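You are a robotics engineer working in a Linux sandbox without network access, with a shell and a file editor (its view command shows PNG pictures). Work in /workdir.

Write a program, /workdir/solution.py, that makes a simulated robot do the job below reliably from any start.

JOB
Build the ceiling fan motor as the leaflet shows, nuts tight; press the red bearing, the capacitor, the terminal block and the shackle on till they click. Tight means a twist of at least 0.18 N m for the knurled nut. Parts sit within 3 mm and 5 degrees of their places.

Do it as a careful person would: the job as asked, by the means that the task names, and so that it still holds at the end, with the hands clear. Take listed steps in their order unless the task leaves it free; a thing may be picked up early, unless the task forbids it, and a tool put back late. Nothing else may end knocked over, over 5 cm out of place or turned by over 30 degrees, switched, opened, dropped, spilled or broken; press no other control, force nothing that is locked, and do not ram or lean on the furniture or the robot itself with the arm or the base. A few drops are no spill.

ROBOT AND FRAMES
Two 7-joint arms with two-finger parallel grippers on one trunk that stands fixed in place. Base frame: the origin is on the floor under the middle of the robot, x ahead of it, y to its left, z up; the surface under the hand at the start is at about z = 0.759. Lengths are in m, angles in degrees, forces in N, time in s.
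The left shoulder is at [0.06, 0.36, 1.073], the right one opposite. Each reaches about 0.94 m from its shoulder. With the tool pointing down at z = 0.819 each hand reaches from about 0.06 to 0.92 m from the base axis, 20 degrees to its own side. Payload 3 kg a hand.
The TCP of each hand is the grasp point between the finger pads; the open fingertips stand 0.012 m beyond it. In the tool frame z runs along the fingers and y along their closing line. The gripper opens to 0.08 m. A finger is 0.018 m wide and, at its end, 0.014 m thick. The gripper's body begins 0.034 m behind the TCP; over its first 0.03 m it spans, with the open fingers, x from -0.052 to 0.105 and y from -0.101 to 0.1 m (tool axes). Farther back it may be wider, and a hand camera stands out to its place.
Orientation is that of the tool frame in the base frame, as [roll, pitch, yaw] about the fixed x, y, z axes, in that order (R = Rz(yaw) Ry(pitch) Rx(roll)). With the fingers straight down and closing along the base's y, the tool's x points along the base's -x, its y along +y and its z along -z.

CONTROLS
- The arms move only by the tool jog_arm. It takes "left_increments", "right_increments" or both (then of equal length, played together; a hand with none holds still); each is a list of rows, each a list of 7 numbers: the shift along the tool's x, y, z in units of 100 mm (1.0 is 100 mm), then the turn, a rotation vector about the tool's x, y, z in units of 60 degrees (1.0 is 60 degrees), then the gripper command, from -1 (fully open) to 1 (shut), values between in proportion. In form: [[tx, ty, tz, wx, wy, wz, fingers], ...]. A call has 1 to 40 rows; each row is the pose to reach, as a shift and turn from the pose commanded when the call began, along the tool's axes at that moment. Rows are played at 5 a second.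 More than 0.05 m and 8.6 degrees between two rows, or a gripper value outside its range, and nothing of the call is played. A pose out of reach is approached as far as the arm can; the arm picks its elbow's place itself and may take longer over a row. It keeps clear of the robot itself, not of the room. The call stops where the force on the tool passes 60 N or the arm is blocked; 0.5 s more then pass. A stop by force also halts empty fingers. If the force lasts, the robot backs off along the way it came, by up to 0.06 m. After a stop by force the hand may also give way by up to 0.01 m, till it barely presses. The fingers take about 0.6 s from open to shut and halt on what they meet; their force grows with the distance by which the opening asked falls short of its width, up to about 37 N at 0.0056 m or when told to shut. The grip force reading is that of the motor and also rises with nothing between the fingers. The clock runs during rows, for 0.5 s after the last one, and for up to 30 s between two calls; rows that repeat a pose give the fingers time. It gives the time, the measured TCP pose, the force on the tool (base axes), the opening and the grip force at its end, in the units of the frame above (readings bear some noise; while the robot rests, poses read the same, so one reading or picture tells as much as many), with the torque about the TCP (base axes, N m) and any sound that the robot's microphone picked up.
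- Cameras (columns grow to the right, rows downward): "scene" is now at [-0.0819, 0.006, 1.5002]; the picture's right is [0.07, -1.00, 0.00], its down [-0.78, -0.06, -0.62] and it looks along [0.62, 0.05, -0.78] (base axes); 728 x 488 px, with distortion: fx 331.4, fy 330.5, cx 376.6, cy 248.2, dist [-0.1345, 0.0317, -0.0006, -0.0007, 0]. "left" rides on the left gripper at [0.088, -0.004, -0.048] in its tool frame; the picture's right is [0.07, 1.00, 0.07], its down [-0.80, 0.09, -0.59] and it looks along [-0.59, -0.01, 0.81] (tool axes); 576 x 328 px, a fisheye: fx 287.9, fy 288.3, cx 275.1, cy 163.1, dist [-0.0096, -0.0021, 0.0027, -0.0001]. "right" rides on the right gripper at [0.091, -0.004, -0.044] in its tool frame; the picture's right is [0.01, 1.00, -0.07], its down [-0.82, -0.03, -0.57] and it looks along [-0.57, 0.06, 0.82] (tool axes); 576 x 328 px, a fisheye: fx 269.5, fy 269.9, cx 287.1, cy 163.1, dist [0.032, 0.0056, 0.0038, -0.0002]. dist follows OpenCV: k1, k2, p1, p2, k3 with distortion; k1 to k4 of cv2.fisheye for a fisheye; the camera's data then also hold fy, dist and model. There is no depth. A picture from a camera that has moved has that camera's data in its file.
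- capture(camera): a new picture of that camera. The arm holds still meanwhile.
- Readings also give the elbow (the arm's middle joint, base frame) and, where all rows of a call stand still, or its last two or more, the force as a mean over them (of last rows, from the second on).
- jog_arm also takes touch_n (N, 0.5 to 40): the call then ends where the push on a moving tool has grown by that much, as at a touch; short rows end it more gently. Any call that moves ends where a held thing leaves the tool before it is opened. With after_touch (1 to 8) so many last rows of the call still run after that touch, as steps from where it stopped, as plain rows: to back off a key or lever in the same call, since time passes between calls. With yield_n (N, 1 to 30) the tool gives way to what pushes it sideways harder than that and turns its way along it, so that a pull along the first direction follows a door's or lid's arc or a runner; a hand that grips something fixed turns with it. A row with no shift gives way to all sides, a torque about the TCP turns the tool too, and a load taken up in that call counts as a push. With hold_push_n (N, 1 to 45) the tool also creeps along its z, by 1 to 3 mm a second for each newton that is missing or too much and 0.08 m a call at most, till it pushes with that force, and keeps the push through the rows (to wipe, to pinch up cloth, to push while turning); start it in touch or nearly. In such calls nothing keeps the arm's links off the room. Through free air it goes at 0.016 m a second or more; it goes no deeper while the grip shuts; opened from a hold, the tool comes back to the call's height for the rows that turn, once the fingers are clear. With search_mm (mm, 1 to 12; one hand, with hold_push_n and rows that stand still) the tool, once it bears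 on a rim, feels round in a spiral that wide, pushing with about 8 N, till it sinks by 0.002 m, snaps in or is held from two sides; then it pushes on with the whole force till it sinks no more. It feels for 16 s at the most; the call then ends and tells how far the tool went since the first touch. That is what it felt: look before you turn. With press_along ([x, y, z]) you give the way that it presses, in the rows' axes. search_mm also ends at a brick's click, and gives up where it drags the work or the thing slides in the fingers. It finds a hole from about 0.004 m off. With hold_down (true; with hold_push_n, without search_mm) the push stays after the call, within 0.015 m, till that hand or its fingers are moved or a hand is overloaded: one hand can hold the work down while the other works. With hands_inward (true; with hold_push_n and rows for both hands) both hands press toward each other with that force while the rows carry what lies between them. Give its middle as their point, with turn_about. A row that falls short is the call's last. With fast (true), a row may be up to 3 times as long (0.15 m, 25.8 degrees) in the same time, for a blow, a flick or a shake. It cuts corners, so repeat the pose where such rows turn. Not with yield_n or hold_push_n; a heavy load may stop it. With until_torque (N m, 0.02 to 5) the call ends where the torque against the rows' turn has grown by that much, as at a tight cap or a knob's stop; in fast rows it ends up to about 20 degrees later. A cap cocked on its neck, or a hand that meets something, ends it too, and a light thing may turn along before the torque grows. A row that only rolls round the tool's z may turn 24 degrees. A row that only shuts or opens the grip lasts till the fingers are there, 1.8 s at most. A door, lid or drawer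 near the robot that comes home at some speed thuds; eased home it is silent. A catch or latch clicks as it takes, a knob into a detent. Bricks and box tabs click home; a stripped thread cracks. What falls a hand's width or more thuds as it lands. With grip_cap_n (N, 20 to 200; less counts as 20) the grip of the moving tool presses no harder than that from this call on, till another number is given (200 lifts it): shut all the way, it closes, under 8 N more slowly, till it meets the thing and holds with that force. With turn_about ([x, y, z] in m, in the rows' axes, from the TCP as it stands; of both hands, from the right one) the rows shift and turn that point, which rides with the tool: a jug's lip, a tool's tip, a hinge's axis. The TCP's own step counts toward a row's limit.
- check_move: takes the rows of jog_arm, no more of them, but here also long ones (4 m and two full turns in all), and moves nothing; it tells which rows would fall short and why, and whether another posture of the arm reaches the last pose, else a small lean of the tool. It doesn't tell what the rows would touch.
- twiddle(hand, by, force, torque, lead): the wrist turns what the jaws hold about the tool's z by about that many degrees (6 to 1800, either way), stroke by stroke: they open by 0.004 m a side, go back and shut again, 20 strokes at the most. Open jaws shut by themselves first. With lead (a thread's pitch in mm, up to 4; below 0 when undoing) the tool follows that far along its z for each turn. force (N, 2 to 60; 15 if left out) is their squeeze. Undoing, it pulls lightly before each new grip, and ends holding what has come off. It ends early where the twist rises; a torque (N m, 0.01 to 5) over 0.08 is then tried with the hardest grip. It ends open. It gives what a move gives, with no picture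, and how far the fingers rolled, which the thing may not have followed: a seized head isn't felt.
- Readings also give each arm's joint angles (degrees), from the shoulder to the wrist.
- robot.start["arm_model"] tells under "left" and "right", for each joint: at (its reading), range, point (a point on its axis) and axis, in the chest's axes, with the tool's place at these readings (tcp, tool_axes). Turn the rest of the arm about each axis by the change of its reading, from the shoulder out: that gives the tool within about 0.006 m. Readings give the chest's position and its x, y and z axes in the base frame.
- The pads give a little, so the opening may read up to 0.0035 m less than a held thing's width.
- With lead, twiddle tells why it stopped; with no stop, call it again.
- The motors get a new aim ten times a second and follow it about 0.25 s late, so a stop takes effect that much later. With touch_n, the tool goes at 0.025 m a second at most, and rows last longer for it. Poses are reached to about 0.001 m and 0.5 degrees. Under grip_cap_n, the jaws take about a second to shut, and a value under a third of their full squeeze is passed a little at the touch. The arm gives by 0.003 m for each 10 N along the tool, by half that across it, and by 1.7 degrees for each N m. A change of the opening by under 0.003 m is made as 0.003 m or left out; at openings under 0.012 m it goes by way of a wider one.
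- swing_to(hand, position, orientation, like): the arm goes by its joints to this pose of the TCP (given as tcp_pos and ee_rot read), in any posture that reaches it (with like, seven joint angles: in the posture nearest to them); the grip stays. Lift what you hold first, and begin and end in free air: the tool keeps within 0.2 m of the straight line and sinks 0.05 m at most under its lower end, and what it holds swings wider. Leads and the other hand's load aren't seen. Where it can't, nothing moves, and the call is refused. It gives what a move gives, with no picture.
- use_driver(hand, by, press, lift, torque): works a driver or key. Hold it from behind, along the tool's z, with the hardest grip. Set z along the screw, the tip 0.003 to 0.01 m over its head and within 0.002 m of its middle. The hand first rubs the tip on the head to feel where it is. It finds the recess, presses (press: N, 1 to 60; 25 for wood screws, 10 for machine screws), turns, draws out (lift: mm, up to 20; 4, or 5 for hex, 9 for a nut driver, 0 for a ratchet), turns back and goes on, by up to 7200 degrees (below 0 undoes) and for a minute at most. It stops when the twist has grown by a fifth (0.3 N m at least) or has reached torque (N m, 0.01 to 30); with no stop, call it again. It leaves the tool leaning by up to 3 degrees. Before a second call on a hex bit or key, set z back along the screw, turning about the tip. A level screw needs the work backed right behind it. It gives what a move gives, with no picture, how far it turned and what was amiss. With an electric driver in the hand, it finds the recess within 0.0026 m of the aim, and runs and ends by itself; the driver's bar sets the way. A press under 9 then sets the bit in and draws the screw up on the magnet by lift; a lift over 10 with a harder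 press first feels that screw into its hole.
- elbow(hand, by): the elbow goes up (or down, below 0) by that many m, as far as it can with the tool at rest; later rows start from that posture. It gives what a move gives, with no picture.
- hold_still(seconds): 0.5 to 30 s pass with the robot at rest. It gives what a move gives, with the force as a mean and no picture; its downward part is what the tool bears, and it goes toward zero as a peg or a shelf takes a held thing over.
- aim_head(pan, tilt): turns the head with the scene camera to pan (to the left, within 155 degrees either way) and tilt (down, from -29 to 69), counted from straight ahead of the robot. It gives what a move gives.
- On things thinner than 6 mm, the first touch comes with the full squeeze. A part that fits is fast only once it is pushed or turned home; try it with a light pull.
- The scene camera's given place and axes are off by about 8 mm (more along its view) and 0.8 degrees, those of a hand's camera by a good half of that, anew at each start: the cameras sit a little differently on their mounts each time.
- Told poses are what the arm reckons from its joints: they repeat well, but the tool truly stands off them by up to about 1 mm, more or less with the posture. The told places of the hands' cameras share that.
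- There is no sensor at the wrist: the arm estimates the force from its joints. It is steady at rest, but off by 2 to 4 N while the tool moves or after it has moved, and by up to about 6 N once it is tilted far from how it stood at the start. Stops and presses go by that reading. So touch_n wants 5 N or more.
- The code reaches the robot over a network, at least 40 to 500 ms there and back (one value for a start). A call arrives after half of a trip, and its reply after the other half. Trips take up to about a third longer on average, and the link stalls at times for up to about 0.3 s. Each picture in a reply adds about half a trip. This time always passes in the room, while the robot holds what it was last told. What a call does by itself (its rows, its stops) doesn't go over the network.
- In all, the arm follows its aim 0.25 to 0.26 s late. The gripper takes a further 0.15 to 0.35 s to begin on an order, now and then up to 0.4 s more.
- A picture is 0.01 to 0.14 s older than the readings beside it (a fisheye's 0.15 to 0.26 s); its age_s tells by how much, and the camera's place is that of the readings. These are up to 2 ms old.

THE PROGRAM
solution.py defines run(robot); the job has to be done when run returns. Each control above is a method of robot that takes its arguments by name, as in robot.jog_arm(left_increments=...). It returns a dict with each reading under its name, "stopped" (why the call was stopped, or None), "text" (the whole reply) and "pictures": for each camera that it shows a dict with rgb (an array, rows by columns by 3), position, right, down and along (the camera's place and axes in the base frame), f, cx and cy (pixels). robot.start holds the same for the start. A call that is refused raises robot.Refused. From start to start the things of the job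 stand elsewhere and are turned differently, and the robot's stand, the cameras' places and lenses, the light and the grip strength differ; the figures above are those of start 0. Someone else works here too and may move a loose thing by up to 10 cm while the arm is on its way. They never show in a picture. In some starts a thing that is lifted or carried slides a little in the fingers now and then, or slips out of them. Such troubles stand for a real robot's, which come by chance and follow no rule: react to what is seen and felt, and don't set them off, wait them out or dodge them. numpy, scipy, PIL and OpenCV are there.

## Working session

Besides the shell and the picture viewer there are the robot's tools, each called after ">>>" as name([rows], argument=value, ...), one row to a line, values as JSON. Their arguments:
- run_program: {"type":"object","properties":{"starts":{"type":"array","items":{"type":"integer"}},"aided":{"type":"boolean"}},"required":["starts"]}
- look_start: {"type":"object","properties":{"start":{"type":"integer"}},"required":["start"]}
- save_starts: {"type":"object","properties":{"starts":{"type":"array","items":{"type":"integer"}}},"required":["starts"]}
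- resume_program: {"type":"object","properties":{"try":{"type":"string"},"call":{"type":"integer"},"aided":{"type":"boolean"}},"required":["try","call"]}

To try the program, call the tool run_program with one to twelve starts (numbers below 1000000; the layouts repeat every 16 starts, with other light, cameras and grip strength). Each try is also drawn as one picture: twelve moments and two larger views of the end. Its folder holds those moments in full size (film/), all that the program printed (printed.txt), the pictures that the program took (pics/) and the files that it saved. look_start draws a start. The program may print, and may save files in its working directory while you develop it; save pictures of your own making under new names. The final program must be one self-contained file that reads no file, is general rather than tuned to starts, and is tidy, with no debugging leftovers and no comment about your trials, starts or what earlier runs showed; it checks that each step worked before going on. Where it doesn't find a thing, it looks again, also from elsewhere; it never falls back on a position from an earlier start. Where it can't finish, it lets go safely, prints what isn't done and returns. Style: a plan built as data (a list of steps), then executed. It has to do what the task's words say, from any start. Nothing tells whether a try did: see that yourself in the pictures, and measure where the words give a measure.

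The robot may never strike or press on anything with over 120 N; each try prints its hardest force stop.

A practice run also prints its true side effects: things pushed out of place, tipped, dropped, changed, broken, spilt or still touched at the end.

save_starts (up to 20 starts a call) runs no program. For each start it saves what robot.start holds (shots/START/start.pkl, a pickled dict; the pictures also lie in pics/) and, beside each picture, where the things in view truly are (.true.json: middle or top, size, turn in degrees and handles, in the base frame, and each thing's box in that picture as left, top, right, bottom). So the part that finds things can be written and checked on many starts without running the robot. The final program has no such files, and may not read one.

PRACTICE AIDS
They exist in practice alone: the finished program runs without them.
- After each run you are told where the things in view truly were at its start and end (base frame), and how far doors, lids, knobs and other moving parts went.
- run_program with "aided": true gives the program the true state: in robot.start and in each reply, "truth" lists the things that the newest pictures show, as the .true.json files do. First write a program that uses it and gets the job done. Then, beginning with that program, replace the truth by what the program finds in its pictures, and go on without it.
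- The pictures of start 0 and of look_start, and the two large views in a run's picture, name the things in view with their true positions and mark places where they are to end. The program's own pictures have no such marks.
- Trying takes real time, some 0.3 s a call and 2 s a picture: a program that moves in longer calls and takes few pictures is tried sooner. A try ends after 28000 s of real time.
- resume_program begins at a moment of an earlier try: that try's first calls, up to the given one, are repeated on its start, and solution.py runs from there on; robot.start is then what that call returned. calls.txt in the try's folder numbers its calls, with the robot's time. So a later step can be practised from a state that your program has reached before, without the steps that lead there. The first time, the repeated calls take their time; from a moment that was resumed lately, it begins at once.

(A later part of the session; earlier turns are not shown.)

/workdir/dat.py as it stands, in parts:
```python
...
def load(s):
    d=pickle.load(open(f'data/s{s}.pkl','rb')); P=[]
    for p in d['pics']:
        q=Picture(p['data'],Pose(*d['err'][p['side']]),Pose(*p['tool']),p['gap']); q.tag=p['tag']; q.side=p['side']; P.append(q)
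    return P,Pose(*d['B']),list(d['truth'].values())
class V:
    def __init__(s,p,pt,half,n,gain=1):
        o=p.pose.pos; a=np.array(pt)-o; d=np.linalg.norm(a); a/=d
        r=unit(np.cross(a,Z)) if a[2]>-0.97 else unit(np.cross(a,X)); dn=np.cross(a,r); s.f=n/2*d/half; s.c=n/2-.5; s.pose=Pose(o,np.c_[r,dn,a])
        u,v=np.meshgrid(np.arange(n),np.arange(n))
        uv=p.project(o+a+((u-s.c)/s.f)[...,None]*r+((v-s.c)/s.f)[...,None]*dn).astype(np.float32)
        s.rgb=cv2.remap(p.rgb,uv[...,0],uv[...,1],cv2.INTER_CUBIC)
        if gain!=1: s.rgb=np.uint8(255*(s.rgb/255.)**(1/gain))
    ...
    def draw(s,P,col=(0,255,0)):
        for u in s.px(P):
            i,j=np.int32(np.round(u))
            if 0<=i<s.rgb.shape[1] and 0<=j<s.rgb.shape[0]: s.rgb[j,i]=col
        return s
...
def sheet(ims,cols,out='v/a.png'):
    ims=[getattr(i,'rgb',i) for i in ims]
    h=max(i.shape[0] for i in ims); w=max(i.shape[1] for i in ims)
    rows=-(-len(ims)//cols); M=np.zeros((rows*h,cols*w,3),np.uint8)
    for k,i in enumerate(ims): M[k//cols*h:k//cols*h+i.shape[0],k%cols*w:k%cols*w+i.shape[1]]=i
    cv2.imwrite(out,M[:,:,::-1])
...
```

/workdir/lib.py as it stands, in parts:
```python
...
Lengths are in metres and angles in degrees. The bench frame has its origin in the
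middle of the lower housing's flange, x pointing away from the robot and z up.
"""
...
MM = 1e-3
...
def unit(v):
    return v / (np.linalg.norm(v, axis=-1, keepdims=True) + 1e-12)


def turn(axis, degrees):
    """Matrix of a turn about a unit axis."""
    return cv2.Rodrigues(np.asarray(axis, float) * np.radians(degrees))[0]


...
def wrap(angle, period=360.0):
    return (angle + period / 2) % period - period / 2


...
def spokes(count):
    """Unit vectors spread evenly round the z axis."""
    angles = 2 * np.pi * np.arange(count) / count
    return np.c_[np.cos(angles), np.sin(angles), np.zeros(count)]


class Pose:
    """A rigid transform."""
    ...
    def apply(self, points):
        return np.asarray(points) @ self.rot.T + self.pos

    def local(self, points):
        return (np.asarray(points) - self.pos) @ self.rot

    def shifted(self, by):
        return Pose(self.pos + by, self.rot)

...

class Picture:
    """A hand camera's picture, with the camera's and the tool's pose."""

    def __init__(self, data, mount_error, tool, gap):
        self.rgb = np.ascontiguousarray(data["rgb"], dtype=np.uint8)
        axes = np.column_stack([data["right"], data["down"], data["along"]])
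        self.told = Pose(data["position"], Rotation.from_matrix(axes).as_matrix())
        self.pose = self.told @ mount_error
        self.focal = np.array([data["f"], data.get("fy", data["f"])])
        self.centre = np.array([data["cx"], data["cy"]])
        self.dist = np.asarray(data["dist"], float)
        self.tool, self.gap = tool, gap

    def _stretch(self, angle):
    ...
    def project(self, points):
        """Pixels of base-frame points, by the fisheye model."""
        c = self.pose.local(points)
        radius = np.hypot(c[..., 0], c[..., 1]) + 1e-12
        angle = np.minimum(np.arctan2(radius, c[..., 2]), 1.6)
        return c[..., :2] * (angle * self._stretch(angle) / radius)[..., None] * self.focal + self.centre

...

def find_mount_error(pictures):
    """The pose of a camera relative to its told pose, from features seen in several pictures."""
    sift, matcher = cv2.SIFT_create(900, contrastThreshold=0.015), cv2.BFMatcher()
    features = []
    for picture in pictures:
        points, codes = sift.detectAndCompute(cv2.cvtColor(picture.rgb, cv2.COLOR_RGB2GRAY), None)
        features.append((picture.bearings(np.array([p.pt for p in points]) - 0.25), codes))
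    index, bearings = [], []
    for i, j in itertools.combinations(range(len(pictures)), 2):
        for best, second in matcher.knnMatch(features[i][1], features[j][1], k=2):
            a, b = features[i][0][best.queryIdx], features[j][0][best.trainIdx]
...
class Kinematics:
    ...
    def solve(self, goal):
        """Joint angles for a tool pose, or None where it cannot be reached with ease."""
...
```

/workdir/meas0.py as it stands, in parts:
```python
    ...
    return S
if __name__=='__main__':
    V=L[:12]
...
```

View /workdir/v/a.png

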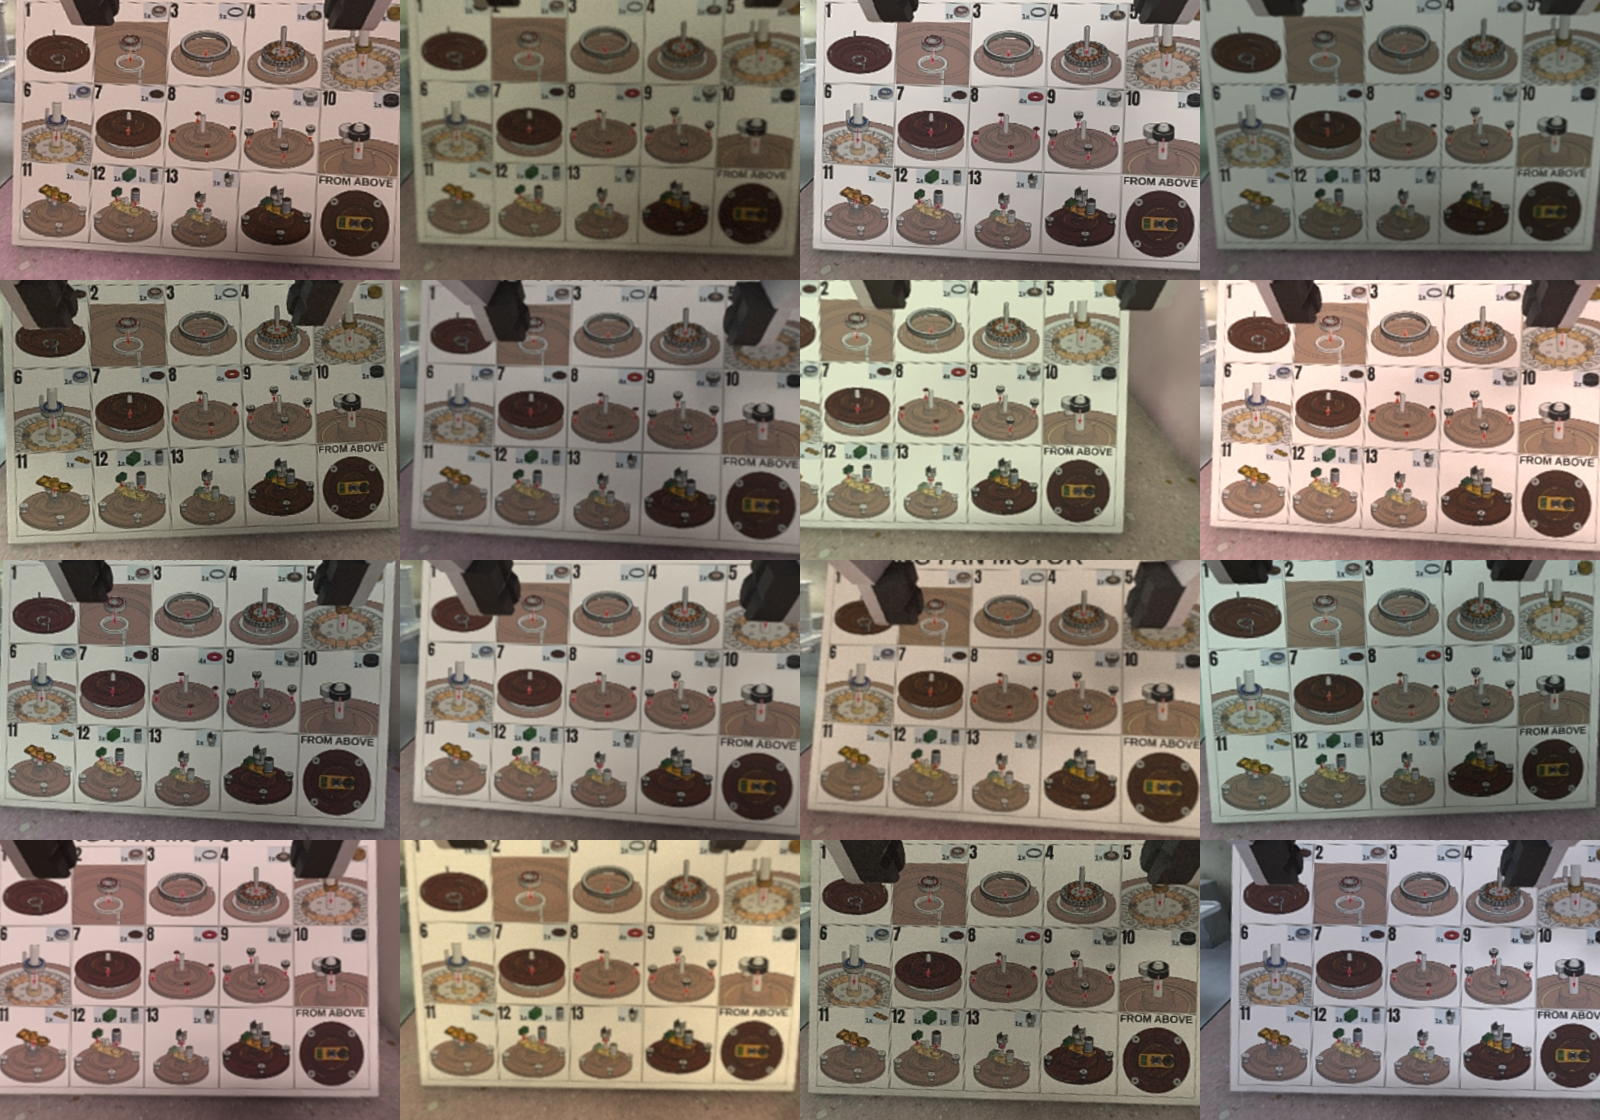

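View /workdir/v/b.png

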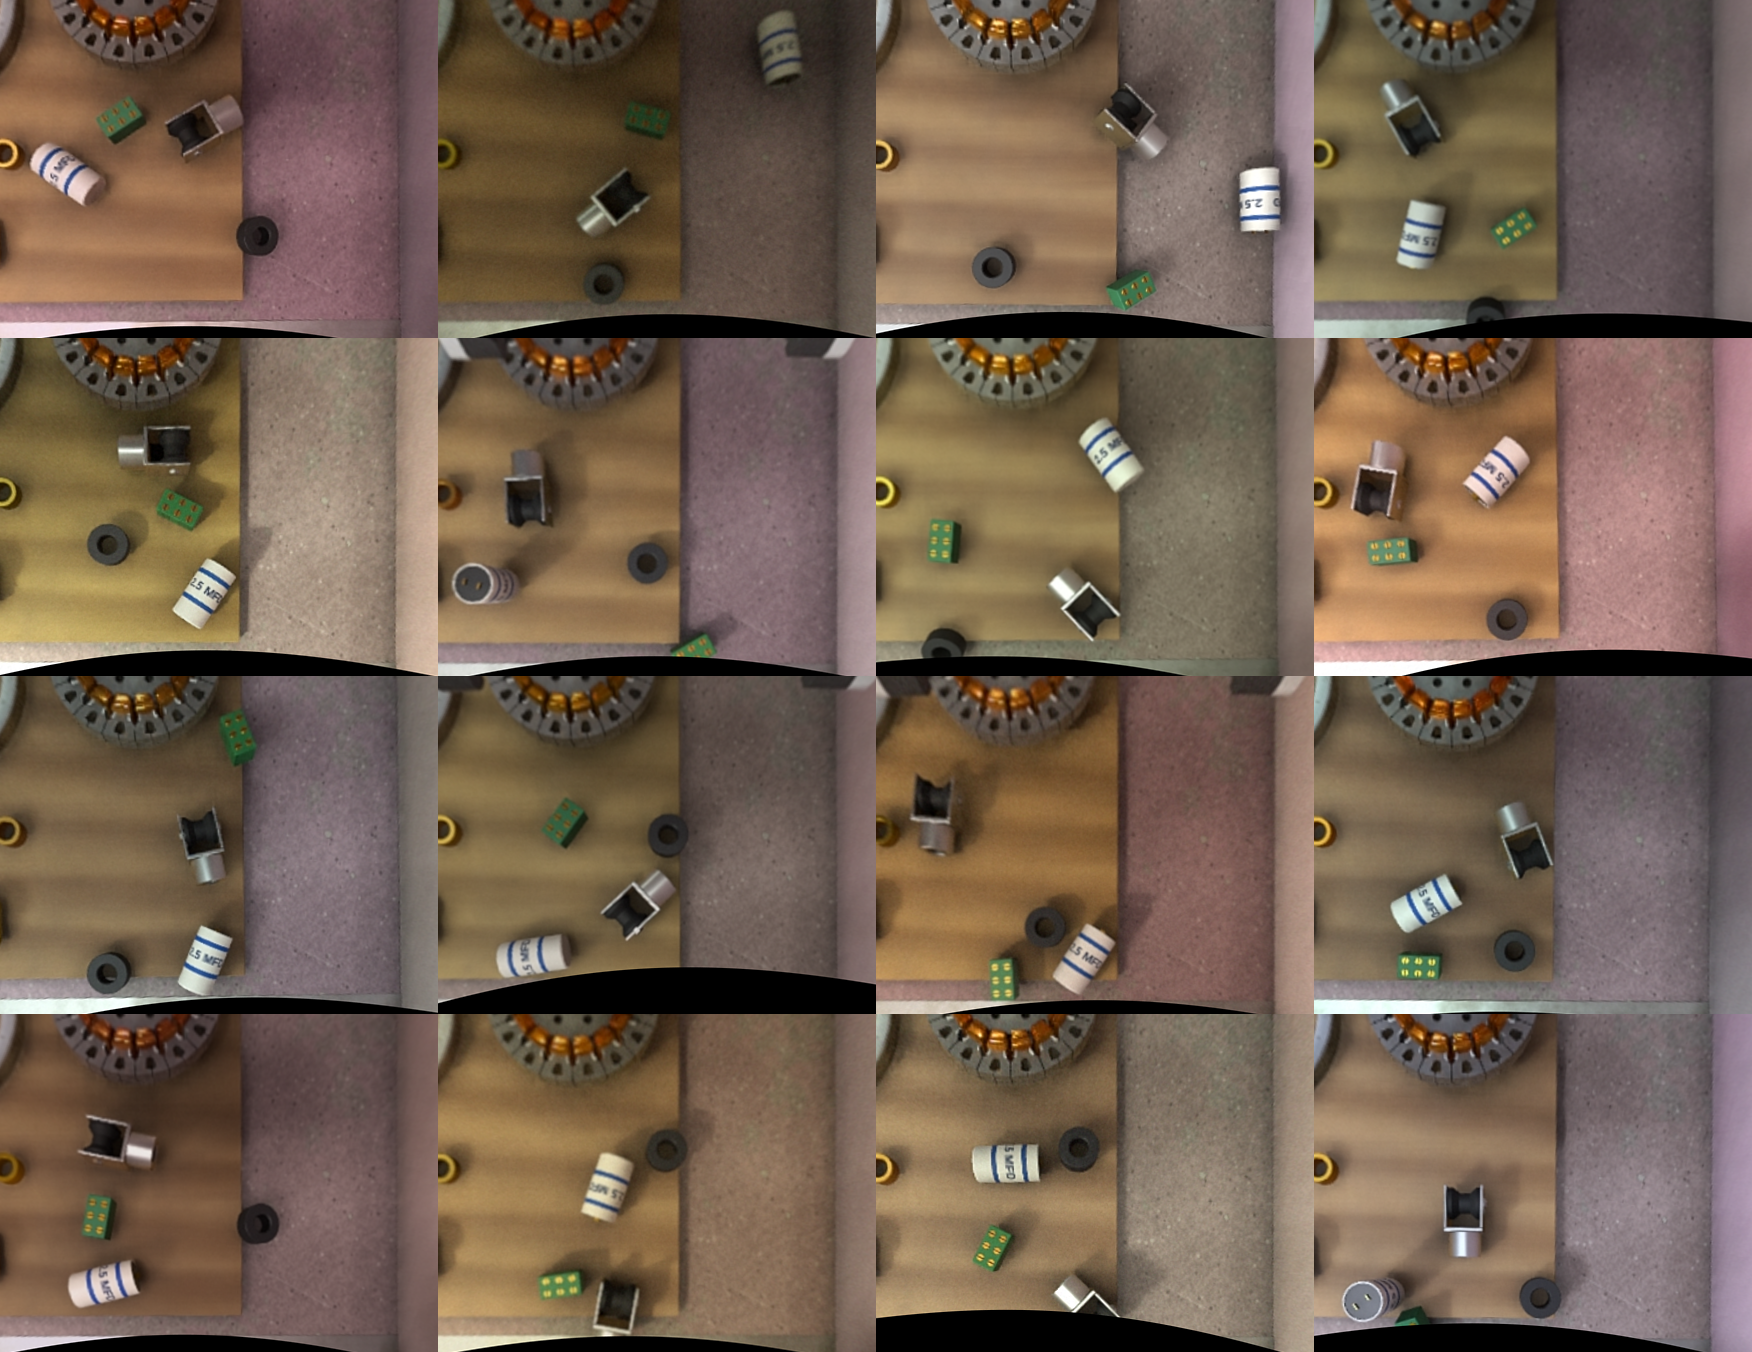

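```bash
cd /workdir; cat > src/b_model.py <<'E'
# ------------------------------------------------------------------------- solids

@dataclass(eq=False)
class Solid:
    """A box, or a cylinder along its own z. Paint is seen but takes up no room."""
    pose: Pose
    half: np.ndarray
    round: bool = False
    bore: float = 0.0
    colour: str = ""
    paint: bool = False
    sharp: bool = True

    def moved(self, pose):
        return Solid(pose @ self.pose, self.half, self.round, self.bore)

    def edges(self, spacing):
        """Points on the sharp edges, and the edges' directions there."""
        points, tangents = [], []
        if self.round:
            for radius, z in itertools.product({self.half[0], self.bore} - {0}, {-self.half[2], self.half[2]}):
                out = spokes(max(12, int(2 * np.pi * radius / spacing)))
                points.append(out * radius + z * Z)
                tangents.append(np.cross(Z, out))
        else:
            for axis, a, b in itertools.product(range(3), (-1, 1), (-1, 1)):
                count = int(2 * self.half[axis] / spacing) if self.half[axis] > 2 * MM else 0
                along = (2 * np.arange(count) + 1) / max(count, 1) - 1
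                points.append(np.roll(np.c_[along, np.full(count, a), np.full(count, b)], axis, 1) * self.half)
                tangents.append(np.tile(np.eye(3)[axis], (count, 1)))
        return self.pose.apply(np.vstack(points)), np.vstack(tangents) @ self.pose.rot.T

    def outline(self, eye, spacing):
        """Points on a cylinder's two side lines as seen from eye, and their direction."""
        seen = self.pose.local(eye)
        spread = np.arccos(min(1.0, self.half[0] / (np.hypot(*seen[:2]) + 1e-9)))
        angles = np.arctan2(seen[1], seen[0]) + np.array([-spread, spread])
        count = int(2 * self.half[2] / spacing) if spread > 0.8 else 0
        heights = ((2 * np.arange(count) + 1) / max(count, 1) - 1) * self.half[2]
        sides = np.c_[np.cos(angles), np.sin(angles), np.zeros(2)] * self.half[0]
        points = (sides[:, None] + heights[:, None] * Z).reshape(-1, 3)
        return self.pose.apply(points), np.tile(self.pose.axis, (len(points), 1))

    def surface(self, spacing, inset=0.0):
        """Points spread over the outer faces, that far from their edges."""
        def spread(low, high):
            if high - low <= 2 * inset:
                return np.array([(low + high) / 2])
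            return np.linspace(low + inset, high - inset, int(np.ceil((high - low - 2 * inset) / spacing)) + 1)

        if self.round:
            radius, _, height = self.half
            rings = [(r, z) for r in spread(self.bore, radius) for z in {-height, height}]
            rings += [(radius, z) for z in spread(-height, height) if height]
            return self.pose.apply(np.vstack([spokes(int(2 * np.pi * r / spacing) + 2) * r + z * Z for r, z in rings]))
        faces = []
        for axis in range(3):
            ticks = [(-h, h) if k == axis else spread(-h, h) for k, h in enumerate(self.half)]
            faces.append(np.stack(np.meshgrid(*ticks), -1).reshape(-1, 3))
        return self.pose.apply(np.vstack(faces))

    def distance(self, points):
        """How far points are outside the solid; below zero inside it."""
        p = self.pose.local(points)
        if self.round:
            radius = np.hypot(p[..., 0], p[..., 1])
            radial = np.maximum(radius - self.half[0], self.bore - radius if self.bore else -1)
            out = np.stack([radial, np.abs(p[..., 2]) - self.half[2]], -1)
        else:
            out = np.abs(p) - self.half
        return np.linalg.norm(np.maximum(out, 0), axis=-1) + np.minimum(out.max(-1), 0)

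    def hides(self, points, eye, margin=-0.15 * MM):
        """Which points the solid, grown by margin, hides from eye."""
        start = self.pose.local(points)
        ray = self.pose.local(eye) - start + 1e-12
        half = self.half + margin
        first = 2 if self.round else 0
        one, other = ((side * half - start)[..., first:] / ray[..., first:] for side in (-1, 1))
        enter, leave = np.maximum(np.minimum(one, other).max(-1), 0), np.minimum(np.maximum(one, other).min(-1), 1)
        if not self.round:
            return enter < leave
        a, b, c = ((u[..., :2] * v[..., :2]).sum(-1) for u, v in ((ray, ray), (ray, start), (start, start)))
        root = np.sqrt(np.maximum(b * b - a * (c - half[0] ** 2), 0))
        enter, leave = np.maximum(enter, (-b - root) / a), np.minimum(leave, (-b + root) / a)
        widest = np.maximum(*(a * t * t + 2 * b * t + c for t in (enter, leave)))
        return (enter < leave) & (widest > (self.bore - margin) ** 2 * bool(self.bore))


def tube(radius, low, high, colour="", bore=0.0, at=(0, 0), **traits):
    """An upright cylinder, given in millimetres."""
    return Solid(Pose(np.array([*at, (low + high) / 2]) * MM), np.array([radius, radius, (high - low) / 2]) * MM,
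                 True, bore * MM, colour, **traits)


def roller(radius, low, high, z, colour="", **traits):
    """A cylinder along x, given in millimetres."""
    solid = tube(radius, low, high, colour, **traits)
    solid.pose = Pose(z * MM * Z, turn(Y, 90)) @ solid.pose
    return solid


def disc(radius, z, colour="", **traits):
    """A round mark on a level face, given in millimetres."""
    return tube(radius, z, z, colour, paint=True, **traits)


def box(xs, ys, zs, colour="", **traits):
    """A box between bounds given in millimetres."""
    low, high = np.sort([xs, ys, zs], axis=1).T * MM
    return Solid(Pose((low + high) / 2), (high - low) / 2, colour=colour, **traits)


def thinned(points, most):
    """At most that many of the points, evenly drawn."""
    return points[np.unique((np.arange(most) * 0.618034 % 1 * len(points)).astype(int))] if len(points) > most else points


@dataclass(eq=False)
class Shape:
    """What a kind of part looks like. Its origin is under its middle, with z up as it is fitted.

    period: the turn about z after which it looks the same (0 if it is round).
    flips: whether it is the same upside down.
    sides: its other directions that may point up while it lies on the bench.
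    """
    name: str
    solids: list
    period: float = 0.0
    flips: bool = False
    sides: tuple = ()

    @cached_property
    def body(self):
        return [s for s in self.solids if not s.paint]

    @cached_property
    def skin(self):
        return np.vstack([s.surface(max(4 * MM, s.half[0] / 10)) for s in self.body])

    @cached_property
    def height(self):
        return self.skin[:, 2].max()

    @cached_property
    def radius(self):
        return np.linalg.norm(self.skin[:, :2], axis=1).max()

    @cached_property
    def middle(self):
        return self.height / 2 * Z

    @cached_property
    def spacing(self):
        return np.clip(self.radius / 14, 1.5 * MM, 4 * MM)

    @cached_property
    def sharp_edges(self):
        """Edge points and directions, without those that lie flush in a face or inside the body."""
        kept = []
        for solid in self.solids:
            if solid.sharp:
                points, tangents = solid.edges(self.spacing)
                across = unit(np.cross(tangents, [0.36, 0.48, 0.8]))
                probes = points + 0.2 * MM * np.tensordot(spokes(16)[:, :2], [across, np.cross(tangents, across)], 1)
                filled = np.any([s.distance(probes) < 0 for s in self.body], axis=0).mean(0)
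                kept.append(np.c_[points, tangents][filled < (0.6 if solid.paint else 0.4)])
        return np.vstack(kept)

    @cached_property
    def patches(self):
        """Surface points by colour."""
        patches = {}
        for k, solid in enumerate(self.solids):
            if solid.colour:
                points = solid.surface(1.5 * self.spacing, inset=1.6 * MM)
                for other in self.body:
                    points = points[other.distance(points) > -0.1 * MM]
                for other in self.solids[k + 1:]:
                    points = points[other.distance(points) > 1 * MM]
                patches[solid.colour] = np.vstack([patches.get(solid.colour, np.empty((0, 3))), points])
        return {colour: thinned(points, 90) for colour, points in patches.items()}

    def seen_from(self, eye):
        """The edges and the coloured points that are not hidden from eye by the part itself."""
        outlines = [np.hstack(s.outline(eye, self.spacing)) for s in self.body if s.round and s.sharp]
        groups = [np.vstack([self.sharp_edges, *outlines]), *self.patches.values()]
        points = np.vstack([g[:, :3] for g in groups])
        hidden = np.any([s.hides(points, eye) for s in self.body], axis=0)
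        hidden = np.split(hidden, np.cumsum([len(g) for g in groups])[:-1])
        edges, *patches = (g[~h] for g, h in zip(groups, hidden))
        return edges, {c: p for c, p in zip(self.patches, patches) if len(p)}


E
cat > src/b_parts.py <<'E'
# ------------------------------------------------------------------------- the parts

STUD_CIRCLE = 92.0
STUDS = [STUD_CIRCLE * np.array([x, y]) / np.sqrt(2) for x, y in ((1, -1), (-1, 1), (1, 1), (-1, -1))]


def bearing(colour):
    seals = [disc(14.35, z, colour, bore=10.3) for z in (0, 10)]
    return Shape(f"{colour} bearing", [tube(17.5, 0, 10, bore=7.4), *seals], flips=True, sides=(X,))


HOUSING = Shape("lower housing", period=90, solids=[
    tube(103, -7, 0, "brown", bore=76.5), tube(80, -28, -7, bore=59, sharp=False), disc(59, -7),
    tube(80, -46, -28, sharp=False), tube(23.75, -28, -19.5, "grey", bore=18.1),
    *(tube(3, 0, 17, at=stud) for stud in STUDS)])
RED_BEARING, BLUE_BEARING = bearing("red"), bearing("blue")
ROTOR = Shape("rotor ring", [tube(76, 0, 16, bore=64.5), disc(76, 16, "grey", bore=64.5, sharp=False)], flips=True)
STATOR = Shape("stator", sides=(X,), solids=[
    tube(63.3, 14, 30), tube(46, 30, 36, "copper", bore=34.5), tube(7, 0, 119)])
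SPACER = Shape("brass spacer", [tube(11.5, 0, 11, "yellow", bore=7.5)], flips=True, sides=(X,))
COVER = Shape("upper cover", period=90, solids=[
    tube(103, 0, 5.5, "brown", bore=76), tube(76, 5.5, 14, bore=8.3, sharp=False), tube(62, 14, 22, bore=8.3, sharp=False),
    tube(21, 22, 38, "brown", bore=8.3), *(disc(3.8, 5.5, at=stud) for stud in STUDS)])
WASHER = Shape("washer", [tube(9, 0, 2, "red", bore=3.6)], flips=True)
NUT = Shape("nut", sides=(X, -Z), solids=[
    tube(8, 0, 12), tube(12.8, 12, 23), disc(12.8, 23, "grey", sharp=False), disc(3, 23, "black"), disc(3, 0, "black")])
COLLAR = Shape("collar", [tube(16, 0, 14, "black", bore=7.5)], flips=True, sides=(X,))
CARRIER = Shape("carrier", period=360, solids=[
    box((-54, 54), (-21, 21), (0, 4), "yellow"), tube(14, 4, 21, "yellow", bore=7.5),
    tube(17, 4, 10, "yellow", bore=14, at=(35, 0)),
    box((-48, -45), (-19, 19), (4, 10)), box((-26, -23), (-19, 19), (4, 10)),
    box((-45, -26), (-19, -16.5), (4, 10)), box((-45, -26), (16.5, 19), (4, 10))])
BLOCK = Shape("terminal block", period=180, sides=(X, Y, -Z), solids=[
    box((-9, 9), (-16, 16), (0, 18), "green"),
    *(disc(2.8, 18, "yellow", at=(x, y), sharp=False) for x in (-4.5, 4.5) for y in (-10, 0, 10))])
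CAPACITOR = Shape("capacitor", sides=(X, -Z), solids=[
    tube(13.5, 0, 46, "white"), tube(13.5, 13, 16, "blue", paint=True), tube(13.5, 35, 38, "blue", paint=True),
    disc(12, 46)])
SHACKLE = Shape("shackle", period=180, sides=(Y, X, -Z), solids=[
    tube(11.5, 0, 20), box((-14.5, 14.5), (-12.5, 12.5), (20, 22.5)),
    box((-14.5, -12.5), (-12.5, 12.5), (22.5, 54)), box((12.5, 14.5), (-12.5, 12.5), (22.5, 54)),
    roller(8, -8, 8, 42, "black"), roller(11.5, -12, -8, 42, "black"), roller(11.5, 8, 12, 42, "black")])


def finger_solids(gap):
    """Both fingers at an opening, in the tool frame."""
    inner = gap / 2 / MM
    links = (((-9, 9), (0, 14), (-6, 12)), ((-10, 10), (7, 20), (-15, -6)), ((-11, 11), (9, 26), (-34, -15)))
    return [box(xs, side * (inner + np.array(ys)), zs) for side in (-1, 1) for xs, ys, zs in links]


E
python3 - <<'E'
s=open('/workdir/src/c_picture.py').read()
s=s.replace('''    def __init__(self, data, mount_error, tool, gap):''','''    def __init__(self, data, mount_error, tool, gap, white=(1, 1, 1)):''')
s=s.replace('''        self.tool, self.gap = tool, gap
''','''        self.tool, self.white = tool, np.float32(white)
        self.fingers = [s.moved(tool) for s in finger_solids(gap)]
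''')
s=s.replace('''

def find_mount_error''','''
    def shows(self, pixels):
        """Which pixels lie inside the picture."""
        return sample(self.inside, pixels) > 0.99

    def sees(self, points, blockers=()):
        """Which points lie inside the picture, hidden neither by a finger nor by a blocker."""
        seen = self.shows(self.project(points))
        for solid in self.fingers:
            seen &= ~solid.hides(points, self.pose.pos, 1 * MM)
        for solid in blockers:
            seen &= ~solid.hides(points, self.pose.pos, -0.8 * MM)
        return seen

    def edge_pixels(self, points, tangents):
        """Pixels of edge points, and the edges' unit normals in the picture."""
        pixels = self.project(points)
        along = unit(self.project(points + 0.1 * MM * tangents) - pixels)
        return pixels, along[..., ::-1] * (1, -1)

    @cached_property
    def inside(self):
        rows, columns = np.indices(self.rgb.shape[:2])
        off_axis = np.hypot(columns - self.centre[0], rows - self.centre[1]) / self.focal[0]
        return np.pad(off_axis[3:-3, 3:-3] < 1.05, 3).astype(np.float32)

    @cached_property
    def slopes(self):
        """Products of the colour gradients (xx, yy, xy), in units of the picture's grain."""
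        smooth = cv2.GaussianBlur(np.log(self.rgb.astype(np.float32) + 25), (0, 0), 0.7)
        gx, gy = cv2.Scharr(smooth, -1, 1, 0, scale=1 / 32), cv2.Scharr(smooth, -1, 0, 1, scale=1 / 32)
        slopes = np.dstack([(gx * gx).sum(2), (gy * gy).sum(2), (gx * gy).sum(2)])
        return slopes / np.float32(5 * np.median(slopes[::3, ::3, 0] + slopes[::3, ::3, 1]) + 1e-3)

    @cached_property
    def grain(self):
        """Edge direction as a doubled-angle vector whose length nears 1 on a clear edge."""
        xx, yy, xy = cv2.split(self.slopes)
        return cv2.GaussianBlur(np.dstack([xx - yy, 2 * xy]) / (xx + yy + 1)[..., None], (0, 0), 0.7)

    @cached_property
    def tones(self):
        """Hue, saturation, and brightness against the surroundings."""
        balanced = cv2.GaussianBlur(self.rgb / self.white, (0, 0), 0.7)
        hue, saturation, value = cv2.split(cv2.cvtColor(balanced, cv2.COLOR_RGB2HSV))
        around = cv2.medianBlur(np.uint8(np.clip(value[::4, ::4], 0, 255)), 31)
        return hue, saturation, value / (cv2.resize(around, value.shape[::-1]) + np.float32(1))

    def likeness(self, colour, pixels):
        """How well pixels match a named colour, from 0 to 1."""
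        if colour not in self._likeness:
            hue, saturation, value = self.tones
            middle, width, saturations, values = COLOURS[colour]
            match = np.clip(2 - 2 * np.abs(wrap(hue - middle)) / width, 0, 1)
            match = match * np.interp(saturation, saturations, (0, 1, 1, 0)) * np.interp(value, values, (0, 1, 1, 0))
            self._likeness[colour] = match.astype(np.float32)
        return sample(self._likeness[colour], pixels)


def find_mount_error''')
s=s.replace('''        self.fingers =''','''        self._likeness = {}
        self.fingers =''')
s=s.replace('''class Picture:''','''# Hue and its half-width, then the rise and fall of saturation and of relative brightness.
ANY = (-2, -1, 98, 99)
COLOURS = {
    "red": (0, 36, (0.3, 0.45, 2, 3), ANY),
    "brown": (8, 40, (0.2, 0.35, 2, 3), ANY),
    "copper": (25, 30, (0.55, 0.75, 2, 3), ANY),
    "yellow": (42, 36, (0.55, 0.75, 2, 3), ANY),
    "green": (135, 70, (0.15, 0.3, 2, 3), ANY),
    "blue": (222, 50, (0.15, 0.3, 2, 3), ANY),
    "white": (0, 999, (-2, -1, 0.2, 0.35), (0.7, 1.05, 98, 99)),
    "grey": (0, 999, (-2, -1, 0.2, 0.35), (0.3, 0.5, 98, 99)),
    "black": (0, 999, ANY, (-2, -1, 0.5, 0.75)),
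}


def sample(image, pixels):
    """An image's values at pixels of any array shape; zero outside it."""
    flat = np.asarray(pixels, np.float32).reshape(-1, 2)
    padded = np.resize(flat, (len(flat) // 256 + 1, 256, 2))
    values = cv2.remap(image, padded, None, cv2.INTER_LINEAR).reshape(-1, *image.shape[2:])
    return values[:len(flat)].reshape(*np.shape(pixels)[:-1], *image.shape[2:])


class Picture:''')
open('/workdir/src/c_picture.py','w').write(s)
E
cat > src/d_vision.py <<'E'
# ------------------------------------------------------------------------- finding parts

FREE, LEVEL, SLIDE = (0, 1, 2, 3, 4, 5), (0, 1, 2, 5), (0, 1, 5)  # of three shifts and three turns


def grid(*ticks):
    return np.stack(np.meshgrid(*ticks, indexing="ij"), -1)


def edge_match(picture, pixels, normals):
    """How clearly the picture has an edge with that normal at each pixel, up to 1."""
    grain = sample(picture.grain, pixels)
    nx, ny = normals[..., 0], normals[..., 1]
    return grain[..., 0] * (nx * nx - ny * ny) + grain[..., 1] * 2 * nx * ny


def match(shape, pose, pictures, shifts=np.zeros((1, 3)), blockers=()):
    """How well the pictures show the shape at a pose, up to 1, for each of some small shifts."""
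    total, weight = np.zeros(len(shifts)), 0.0
    middle = pose.apply(shape.middle)
    for picture in pictures:
        edges, patches = shape.seen_from(pose.local(picture.pose.pos))
        groups = [thinned(edges, 140), *(thinned(p, 24) for p in patches.values())]
        seen = picture.sees(pose.apply(np.vstack([g[:, :3] for g in groups])), blockers)
        seen = np.split(seen, np.cumsum([len(g) for g in groups])[:-1])
        share = seen[0].mean()
        if share < 0.2:
            continue
        edges, *points = (g[s] for g, s in zip(groups, seen))
        slide = (picture.project(middle + shifts) - picture.project(middle))[:, None]
        pixels, normals = picture.edge_pixels(pose.apply(edges[:, :3]), edges[:, 3:] @ pose.rot.T)
        outline = edge_match(picture, pixels + slide, normals).mean(1)
        tints = [picture.likeness(colour, picture.project(pose.apply(p)) + slide).mean(1)
                 for colour, p in zip(patches, points) if len(p)]
        total += share * np.maximum(outline, 0) * (0.3 + 0.7 * np.mean(tints, axis=0) if tints else 0.7)
        weight += share
    return total / max(weight, 0.3)


def find_edges(picture, pixels, normals, reach):
    """How far along each normal the nearest clear edge lies, in pixels, and how much it counts."""
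    steps = np.arange(-np.ceil(2 * reach) - 1, np.ceil(2 * reach) + 2) / 2
    slopes = sample(picture.slopes, pixels[:, None] + normals[:, None] * steps[:, None])
    nx, ny = normals[:, :1], normals[:, 1:]
    power = np.maximum(slopes[..., 0] * nx * nx + slopes[..., 1] * ny * ny + 2 * slopes[..., 2] * nx * ny, 0)
    clarity = (power / (slopes[..., 0] + slopes[..., 1] + 1))[:, 1:-1] ** 2
    before, here, after = (np.sqrt(power[:, k:len(steps) - 2 + k]) for k in range(3))
    peaks = (here >= before) & (here > after)
    best = np.arange(len(pixels)), np.argmax(peaks * clarity * here ** 0.3 * np.exp(-(steps[1:-1] / reach) ** 2), 1)
    between = (before - after)[best] / np.minimum((before - 2 * here + after)[best], -1e-6) / 4
    return steps[1:-1][best[1]] + np.clip(between, -0.25, 0.25), (peaks * clarity)[best]


def fit(shape, pose, pictures, freedom=FREE, reaches=(4, 3, 2, 2, 1.5, 1.5), blockers=()):
    """The pose nearby at which the shape's edges lie best on those in the pictures."""
    freedom = list(freedom)
    for reach in reaches:
        middle, rows, misses, weights = pose.apply(shape.middle), [], [], []
        for picture in pictures:
            edges = shape.seen_from(pose.local(picture.pose.pos))[0]
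            edges = edges[picture.sees(pose.apply(edges[:, :3]), blockers)]
            if len(edges) < 8:
                continue
            points = pose.apply(edges[:, :3])
            pixels, normals = picture.edge_pixels(points, edges[:, 3:] @ pose.rot.T)
            miss, weight = find_edges(picture, pixels, normals, reach)
            moved = picture.project(points[:, None] + MM * np.eye(3)) - pixels[:, None]
            pull = (moved * normals[:, None]).sum(2)
            rows.append(np.c_[pull, np.cross(points - middle, pull) / shape.radius])
            misses.append(miss)
            weights.append(weight)
        if not rows:
            break
        rows, misses, weights = np.vstack(rows)[:, freedom], np.concatenate(misses), np.concatenate(weights)
        step = np.zeros(6)
        for _ in range(4):
            weighted = rows.T * weights / (1 + ((misses - rows @ step[freedom]) / (0.35 * reach)) ** 2)
            step[freedom] = np.linalg.solve(weighted @ rows + 0.3 * np.eye(len(freedom)), weighted @ misses)
        rot = cv2.Rodrigues(step[3:] * MM / shape.radius)[0] @ pose.rot
        pose = Pose(middle + step[:3] * MM - rot @ shape.middle, rot)
    return pose


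E
cat > build.sh <<'E'
cd /workdir; cat src/a_head.py src/b_model.py src/b_parts.py src/c_picture.py src/d_*.py src/e_arm.py $(ls src/[f-m]_*.py 2>/dev/null) > lib.py
E
sh build.sh; cat > t1.py <<'E'
from dat import *
L=pickle.load(open('v0.pkl','rb'))
P=[Picture(p,Pose(),Pose(p['tp'],p['tR']),0.08) for p in L]
P2=load(0)[0]
def show(shape,pose,pics,half=None,n=300):
    out=[]
    for p in pics:
        e,_=shape.seen_from(pose.local(p.pose.pos)); W=pose.apply(e[:,:3])
        out.append(V(p,pose.apply(shape.middle),half or max(shape.radius,shape.height/2)*1.3,n,1.4).draw(W[p.sees(W)]))
    return out
def best(shape,c,rots,pics):
    sh=grid(*[np.arange(-4,4.1,1)*MM]*2,[0]).reshape(-1,3); r=[]
    for rot in rots:
        pose=Pose(np.array(c)-rot@shape.middle,rot); m=match(shape,pose,pics,sh); r.append((m.max(),pose.shifted(sh[m.argmax()])))
    pose=max(r,key=lambda a:a[0])[1]
    pose=fit(shape,pose,pics,LEVEL); print(shape.name,match(shape,pose,pics).round(2),(pose.pos/MM).round(1),round(pose.yaw,1)); return pose
yaws=lambda b=np.eye(3),st=6:[turn(Z,a)@b for a in range(0,360,st)]
items={}
if __name__=='__main__':
  for shape,c,rots,pics in ((SHACKLE,[0.447,-0.47,0.78],yaws(turn(X,90)),[P[i] for i in (32,33,34,35,37)]),(CAPACITOR,[0.418,-0.359,0.781],yaws(turn(X,90)),[P[i] for i in (32,33,34,35,37)]),(BLOCK,[0.459,-0.405,0.777],yaws(),[P[i] for i in (32,33,34,35,37)]),
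    (CARRIER,[.377,-.243,.786],[turn(Z,-96)],[P[i] for i in (38,39,40,41,43)]),(COVER,[.51,.423,.787],yaws(st=2)[:45],P[28:32]),(HOUSING,[.4752,-.0364,.8186],[turn(Z,-6)],P[:12]),(NUT,[.409,.229,.779],[np.eye(3)],P[24:28]),(WASHER,[.52,.168,.777],[np.eye(3)],P2[-5:]),(STATOR,[.555,-.429,.8275],[np.eye(3)],[P[i] for i in (34,35,37,44,45,46)])):
    items[shape.name]=(best(shape,c,rots,pics),pics)
  pickle.dump(items,open('items.pkl','wb'))
E
python3 t1.py; cat > dims.py <<'E'
from dat import *
items=pickle.load(open('items.pkl','rb'))
def tune(name,make,x0,free=LEVEL):
    pose,pics=items[name]; keys=list(x0); x=np.array([x0[k] for k in keys],float)
    def sc(x):
        sh=Shape('',make(**dict(zip(keys,x)))); t=0;n=0
        for p in pics:
            e=sh.seen_from(pose.local(p.pose.pos))[0]; e=e[p.sees(pose.apply(e[:,:3]))]
            px,nm=p.edge_pixels(pose.apply(e[:,:3]),e[:,3:]@pose.rot.T); s=sample(p.slopes,px)
            t+=(np.maximum(s[:,0]*nm[:,0]**2+s[:,1]*nm[:,1]**2+2*s[:,2]*nm[:,0]*nm[:,1],0)**.35).sum(); n+=len(e)
        return t/n
    for st in (1,.7,.4,.2):
        for i in range(len(x)):
            c=[x+np.eye(len(x))[i]*st*k for k in (-2,-1,0,1,2)]; x=max(c,key=sc)
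        pose=fit(Shape('',make(**dict(zip(keys,x)))),pose,pics,free,(2,2,1.5))
    print(name,{k:round(float(v),1) for k,v in zip(keys,x)},(pose.pos/MM).round(1),round(pose.yaw,1))
if __name__=='__main__':
  tune('shackle',lambda r,a,b,w,wi,h,L,z,r1,r2,s:[tube(r,0,a),box((-w,w),(-h,h),(a,b)),box((-w,-wi),(-h,h),(b,L)),box((wi,w),(-h,h),(b,L)),roller(r1,-s,s,z),roller(r2,-12,-s,z),roller(r2,s,12,z)],dict(r=11.5,a=20,b=22.5,w=14.5,wi=12.5,h=12.5,L=54,z=42,r1=8,r2=11.5,s=8))
  tune('capacitor',lambda r,L,a,b,c,d,e:[tube(r,0,L),tube(r,a,b,paint=True),tube(r,c,d,paint=True),disc(e,L)],dict(r=13.5,L=46,a=13,b=16,c=35,d=38,e=12))
  tune('terminal block',lambda a,b,h:[box((-a,a),(-b,b),(0,h))],dict(a=9,b=16,h=18))
  tune('carrier',lambda x0,x1,w,t,r,b,H,R,Ri,h,cx,a0,a1,a2,a3,y0,y1,h2:[box((x0,x1),(-w,w),(0,t)),tube(r,t,H,bore=b),tube(R,t,h,bore=Ri,at=(cx,0)),box((a0,a1),(-y1,y1),(t,h2)),box((a2,a3),(-y1,y1),(t,h2)),box((a1,a2),(-y1,-y0),(t,h2)),box((a1,a2),(y0,y1),(t,h2))],dict(x0=-54,x1=54,w=21,t=4,r=14,b=7.5,H=21,R=17,Ri=14,h=10,cx=35,a0=-48,a1=-45,a2=-26,a3=-23,y0=16.5,y1=19,h2=10))
  tune('lower housing',lambda c,r,h:[tube(103,-7,0,bore=76.5),*(tube(r,0,h,at=s*c/92) for s in STUDS)],dict(c=92,r=3,h=17))
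  tune('upper cover',lambda c,r,t,b,R,z:[tube(103,0,t,bore=0),tube(R,z,38,bore=b),*(disc(r,t,at=s*c/92) for s in STUDS)],dict(c=92,r=3.8,t=5.5,b=8.3,R=21,z=26))
  tune('nut',lambda r,a,R,b:[tube(r,0,a),tube(R,a,23),disc(b,23)],dict(r=8,a=12,R=12.8,b=3))
  tune('washer',lambda r,b:[tube(r,0,2,bore=b)],dict(r=9,b=3.6))
  tune('stator',lambda R,a,b,r,L,c,r0,r1:[tube(R,a,b),tube(r1,b,c,bore=r0),tube(r,0,L)],dict(R=63.3,a=14,b=30,r=7,L=119,c=36,r0=34.5,r1=46))
E
time python3 dims.py; python3 -c "
from t1 import *
items=pickle.load(open('items.pkl','rb')); ims=[]
for sh in (SHACKLE,CARRIER,COVER,HOUSING,NUT,STATOR):
  pose,pics=items[sh.name]; ims+=show(sh,pose,[pics[1],pics[3]],n=400)
sheet(ims,4)
"
```

```text
shackle [0.47] [ 457.6 -494.9  780. ] -156.1
capacitor [0.42] [ 403.4 -376.   781.8] 139.0
terminal block [0.35] [ 459.3 -404.7  768.8] 27.5
carrier [0.54] [ 376.6 -243.3  776.3] -95.6
upper cover [0.71] [510.2 422.5 768.3] 54.1
lower housing [0.65] [475.3 -36.4 809.9] -5.6
nut [0.57] [408.8 229.2 767.8] -0.3
washer [0.56] [520.4 168.4 775.6] -0.5
stator [0.4] [ 555.3 -429.3  767.9] -0.3
shackle {'r': 12.0, 'a': 22.7, 'b': 22.5, 'w': 12.5, 'wi': 12.5, 'h': 12.2, 'L': 53.3, 'z': 42.0, 'r1': 8.2, 'r2': 12.1, 's': 8.8} [ 457.4 -494.8  780.4] -156.2
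capacitor {'r': 13.5, 'L': 46.3, 'a': 13.0, 'b': 16.2, 'c': 35.2, 'd': 38.4, 'e': 11.6} [ 403.3 -376.1  781.8] 139.1
terminal block {'a': 8.8, 'b': 15.6, 'h': 17.4} [ 459.2 -404.7  768.9] 27.7
carrier {'x0': -53.5, 'x1': 53.3, 'w': 21.0, 't': 3.6, 'r': 13.2, 'b': 7.1, 'H': 20.8, 'R': 14.3, 'Ri': 14.3, 'h': 10.5, 'cx': 35.4, 'a0': -47.7, 'a1': -47.7, 'a2': -26.0, 'a3': -25.7, 'y0': 16.7, 'y1': 16.3, 'h2': 10.0} [ 376.6 -243.1  776.2] -95.5
lower housing {'c': 92.0, 'r': 3.0, 'h': 21.6} [475.3 -36.4 809.9] -5.6
upper cover {'c': 92.0, 'r': 3.3, 't': 5.5, 'b': 8.3, 'R': 21.0, 'z': 30.6} [510.2 422.5 768.3] 54.0
nut {'r': 5.9, 'a': 13.0, 'R': 12.8, 'b': 2.6} [408.9 229.4 767.5] -0.9
washer {'r': 8.8, 'b': 2.8} [520.2 168.3 775.8] -0.5
stator {'R': 62.6, 'a': 17.2, 'b': 28.9, 'r': 6.6, 'L': 117.4, 'c': 32.4, 'r0': 34.0, 'r1': 46.3} [ 554.9 -429.2  768.7] -0.2
real	0m11.078s
user	0m11.090s
sys	0m0.180s
```

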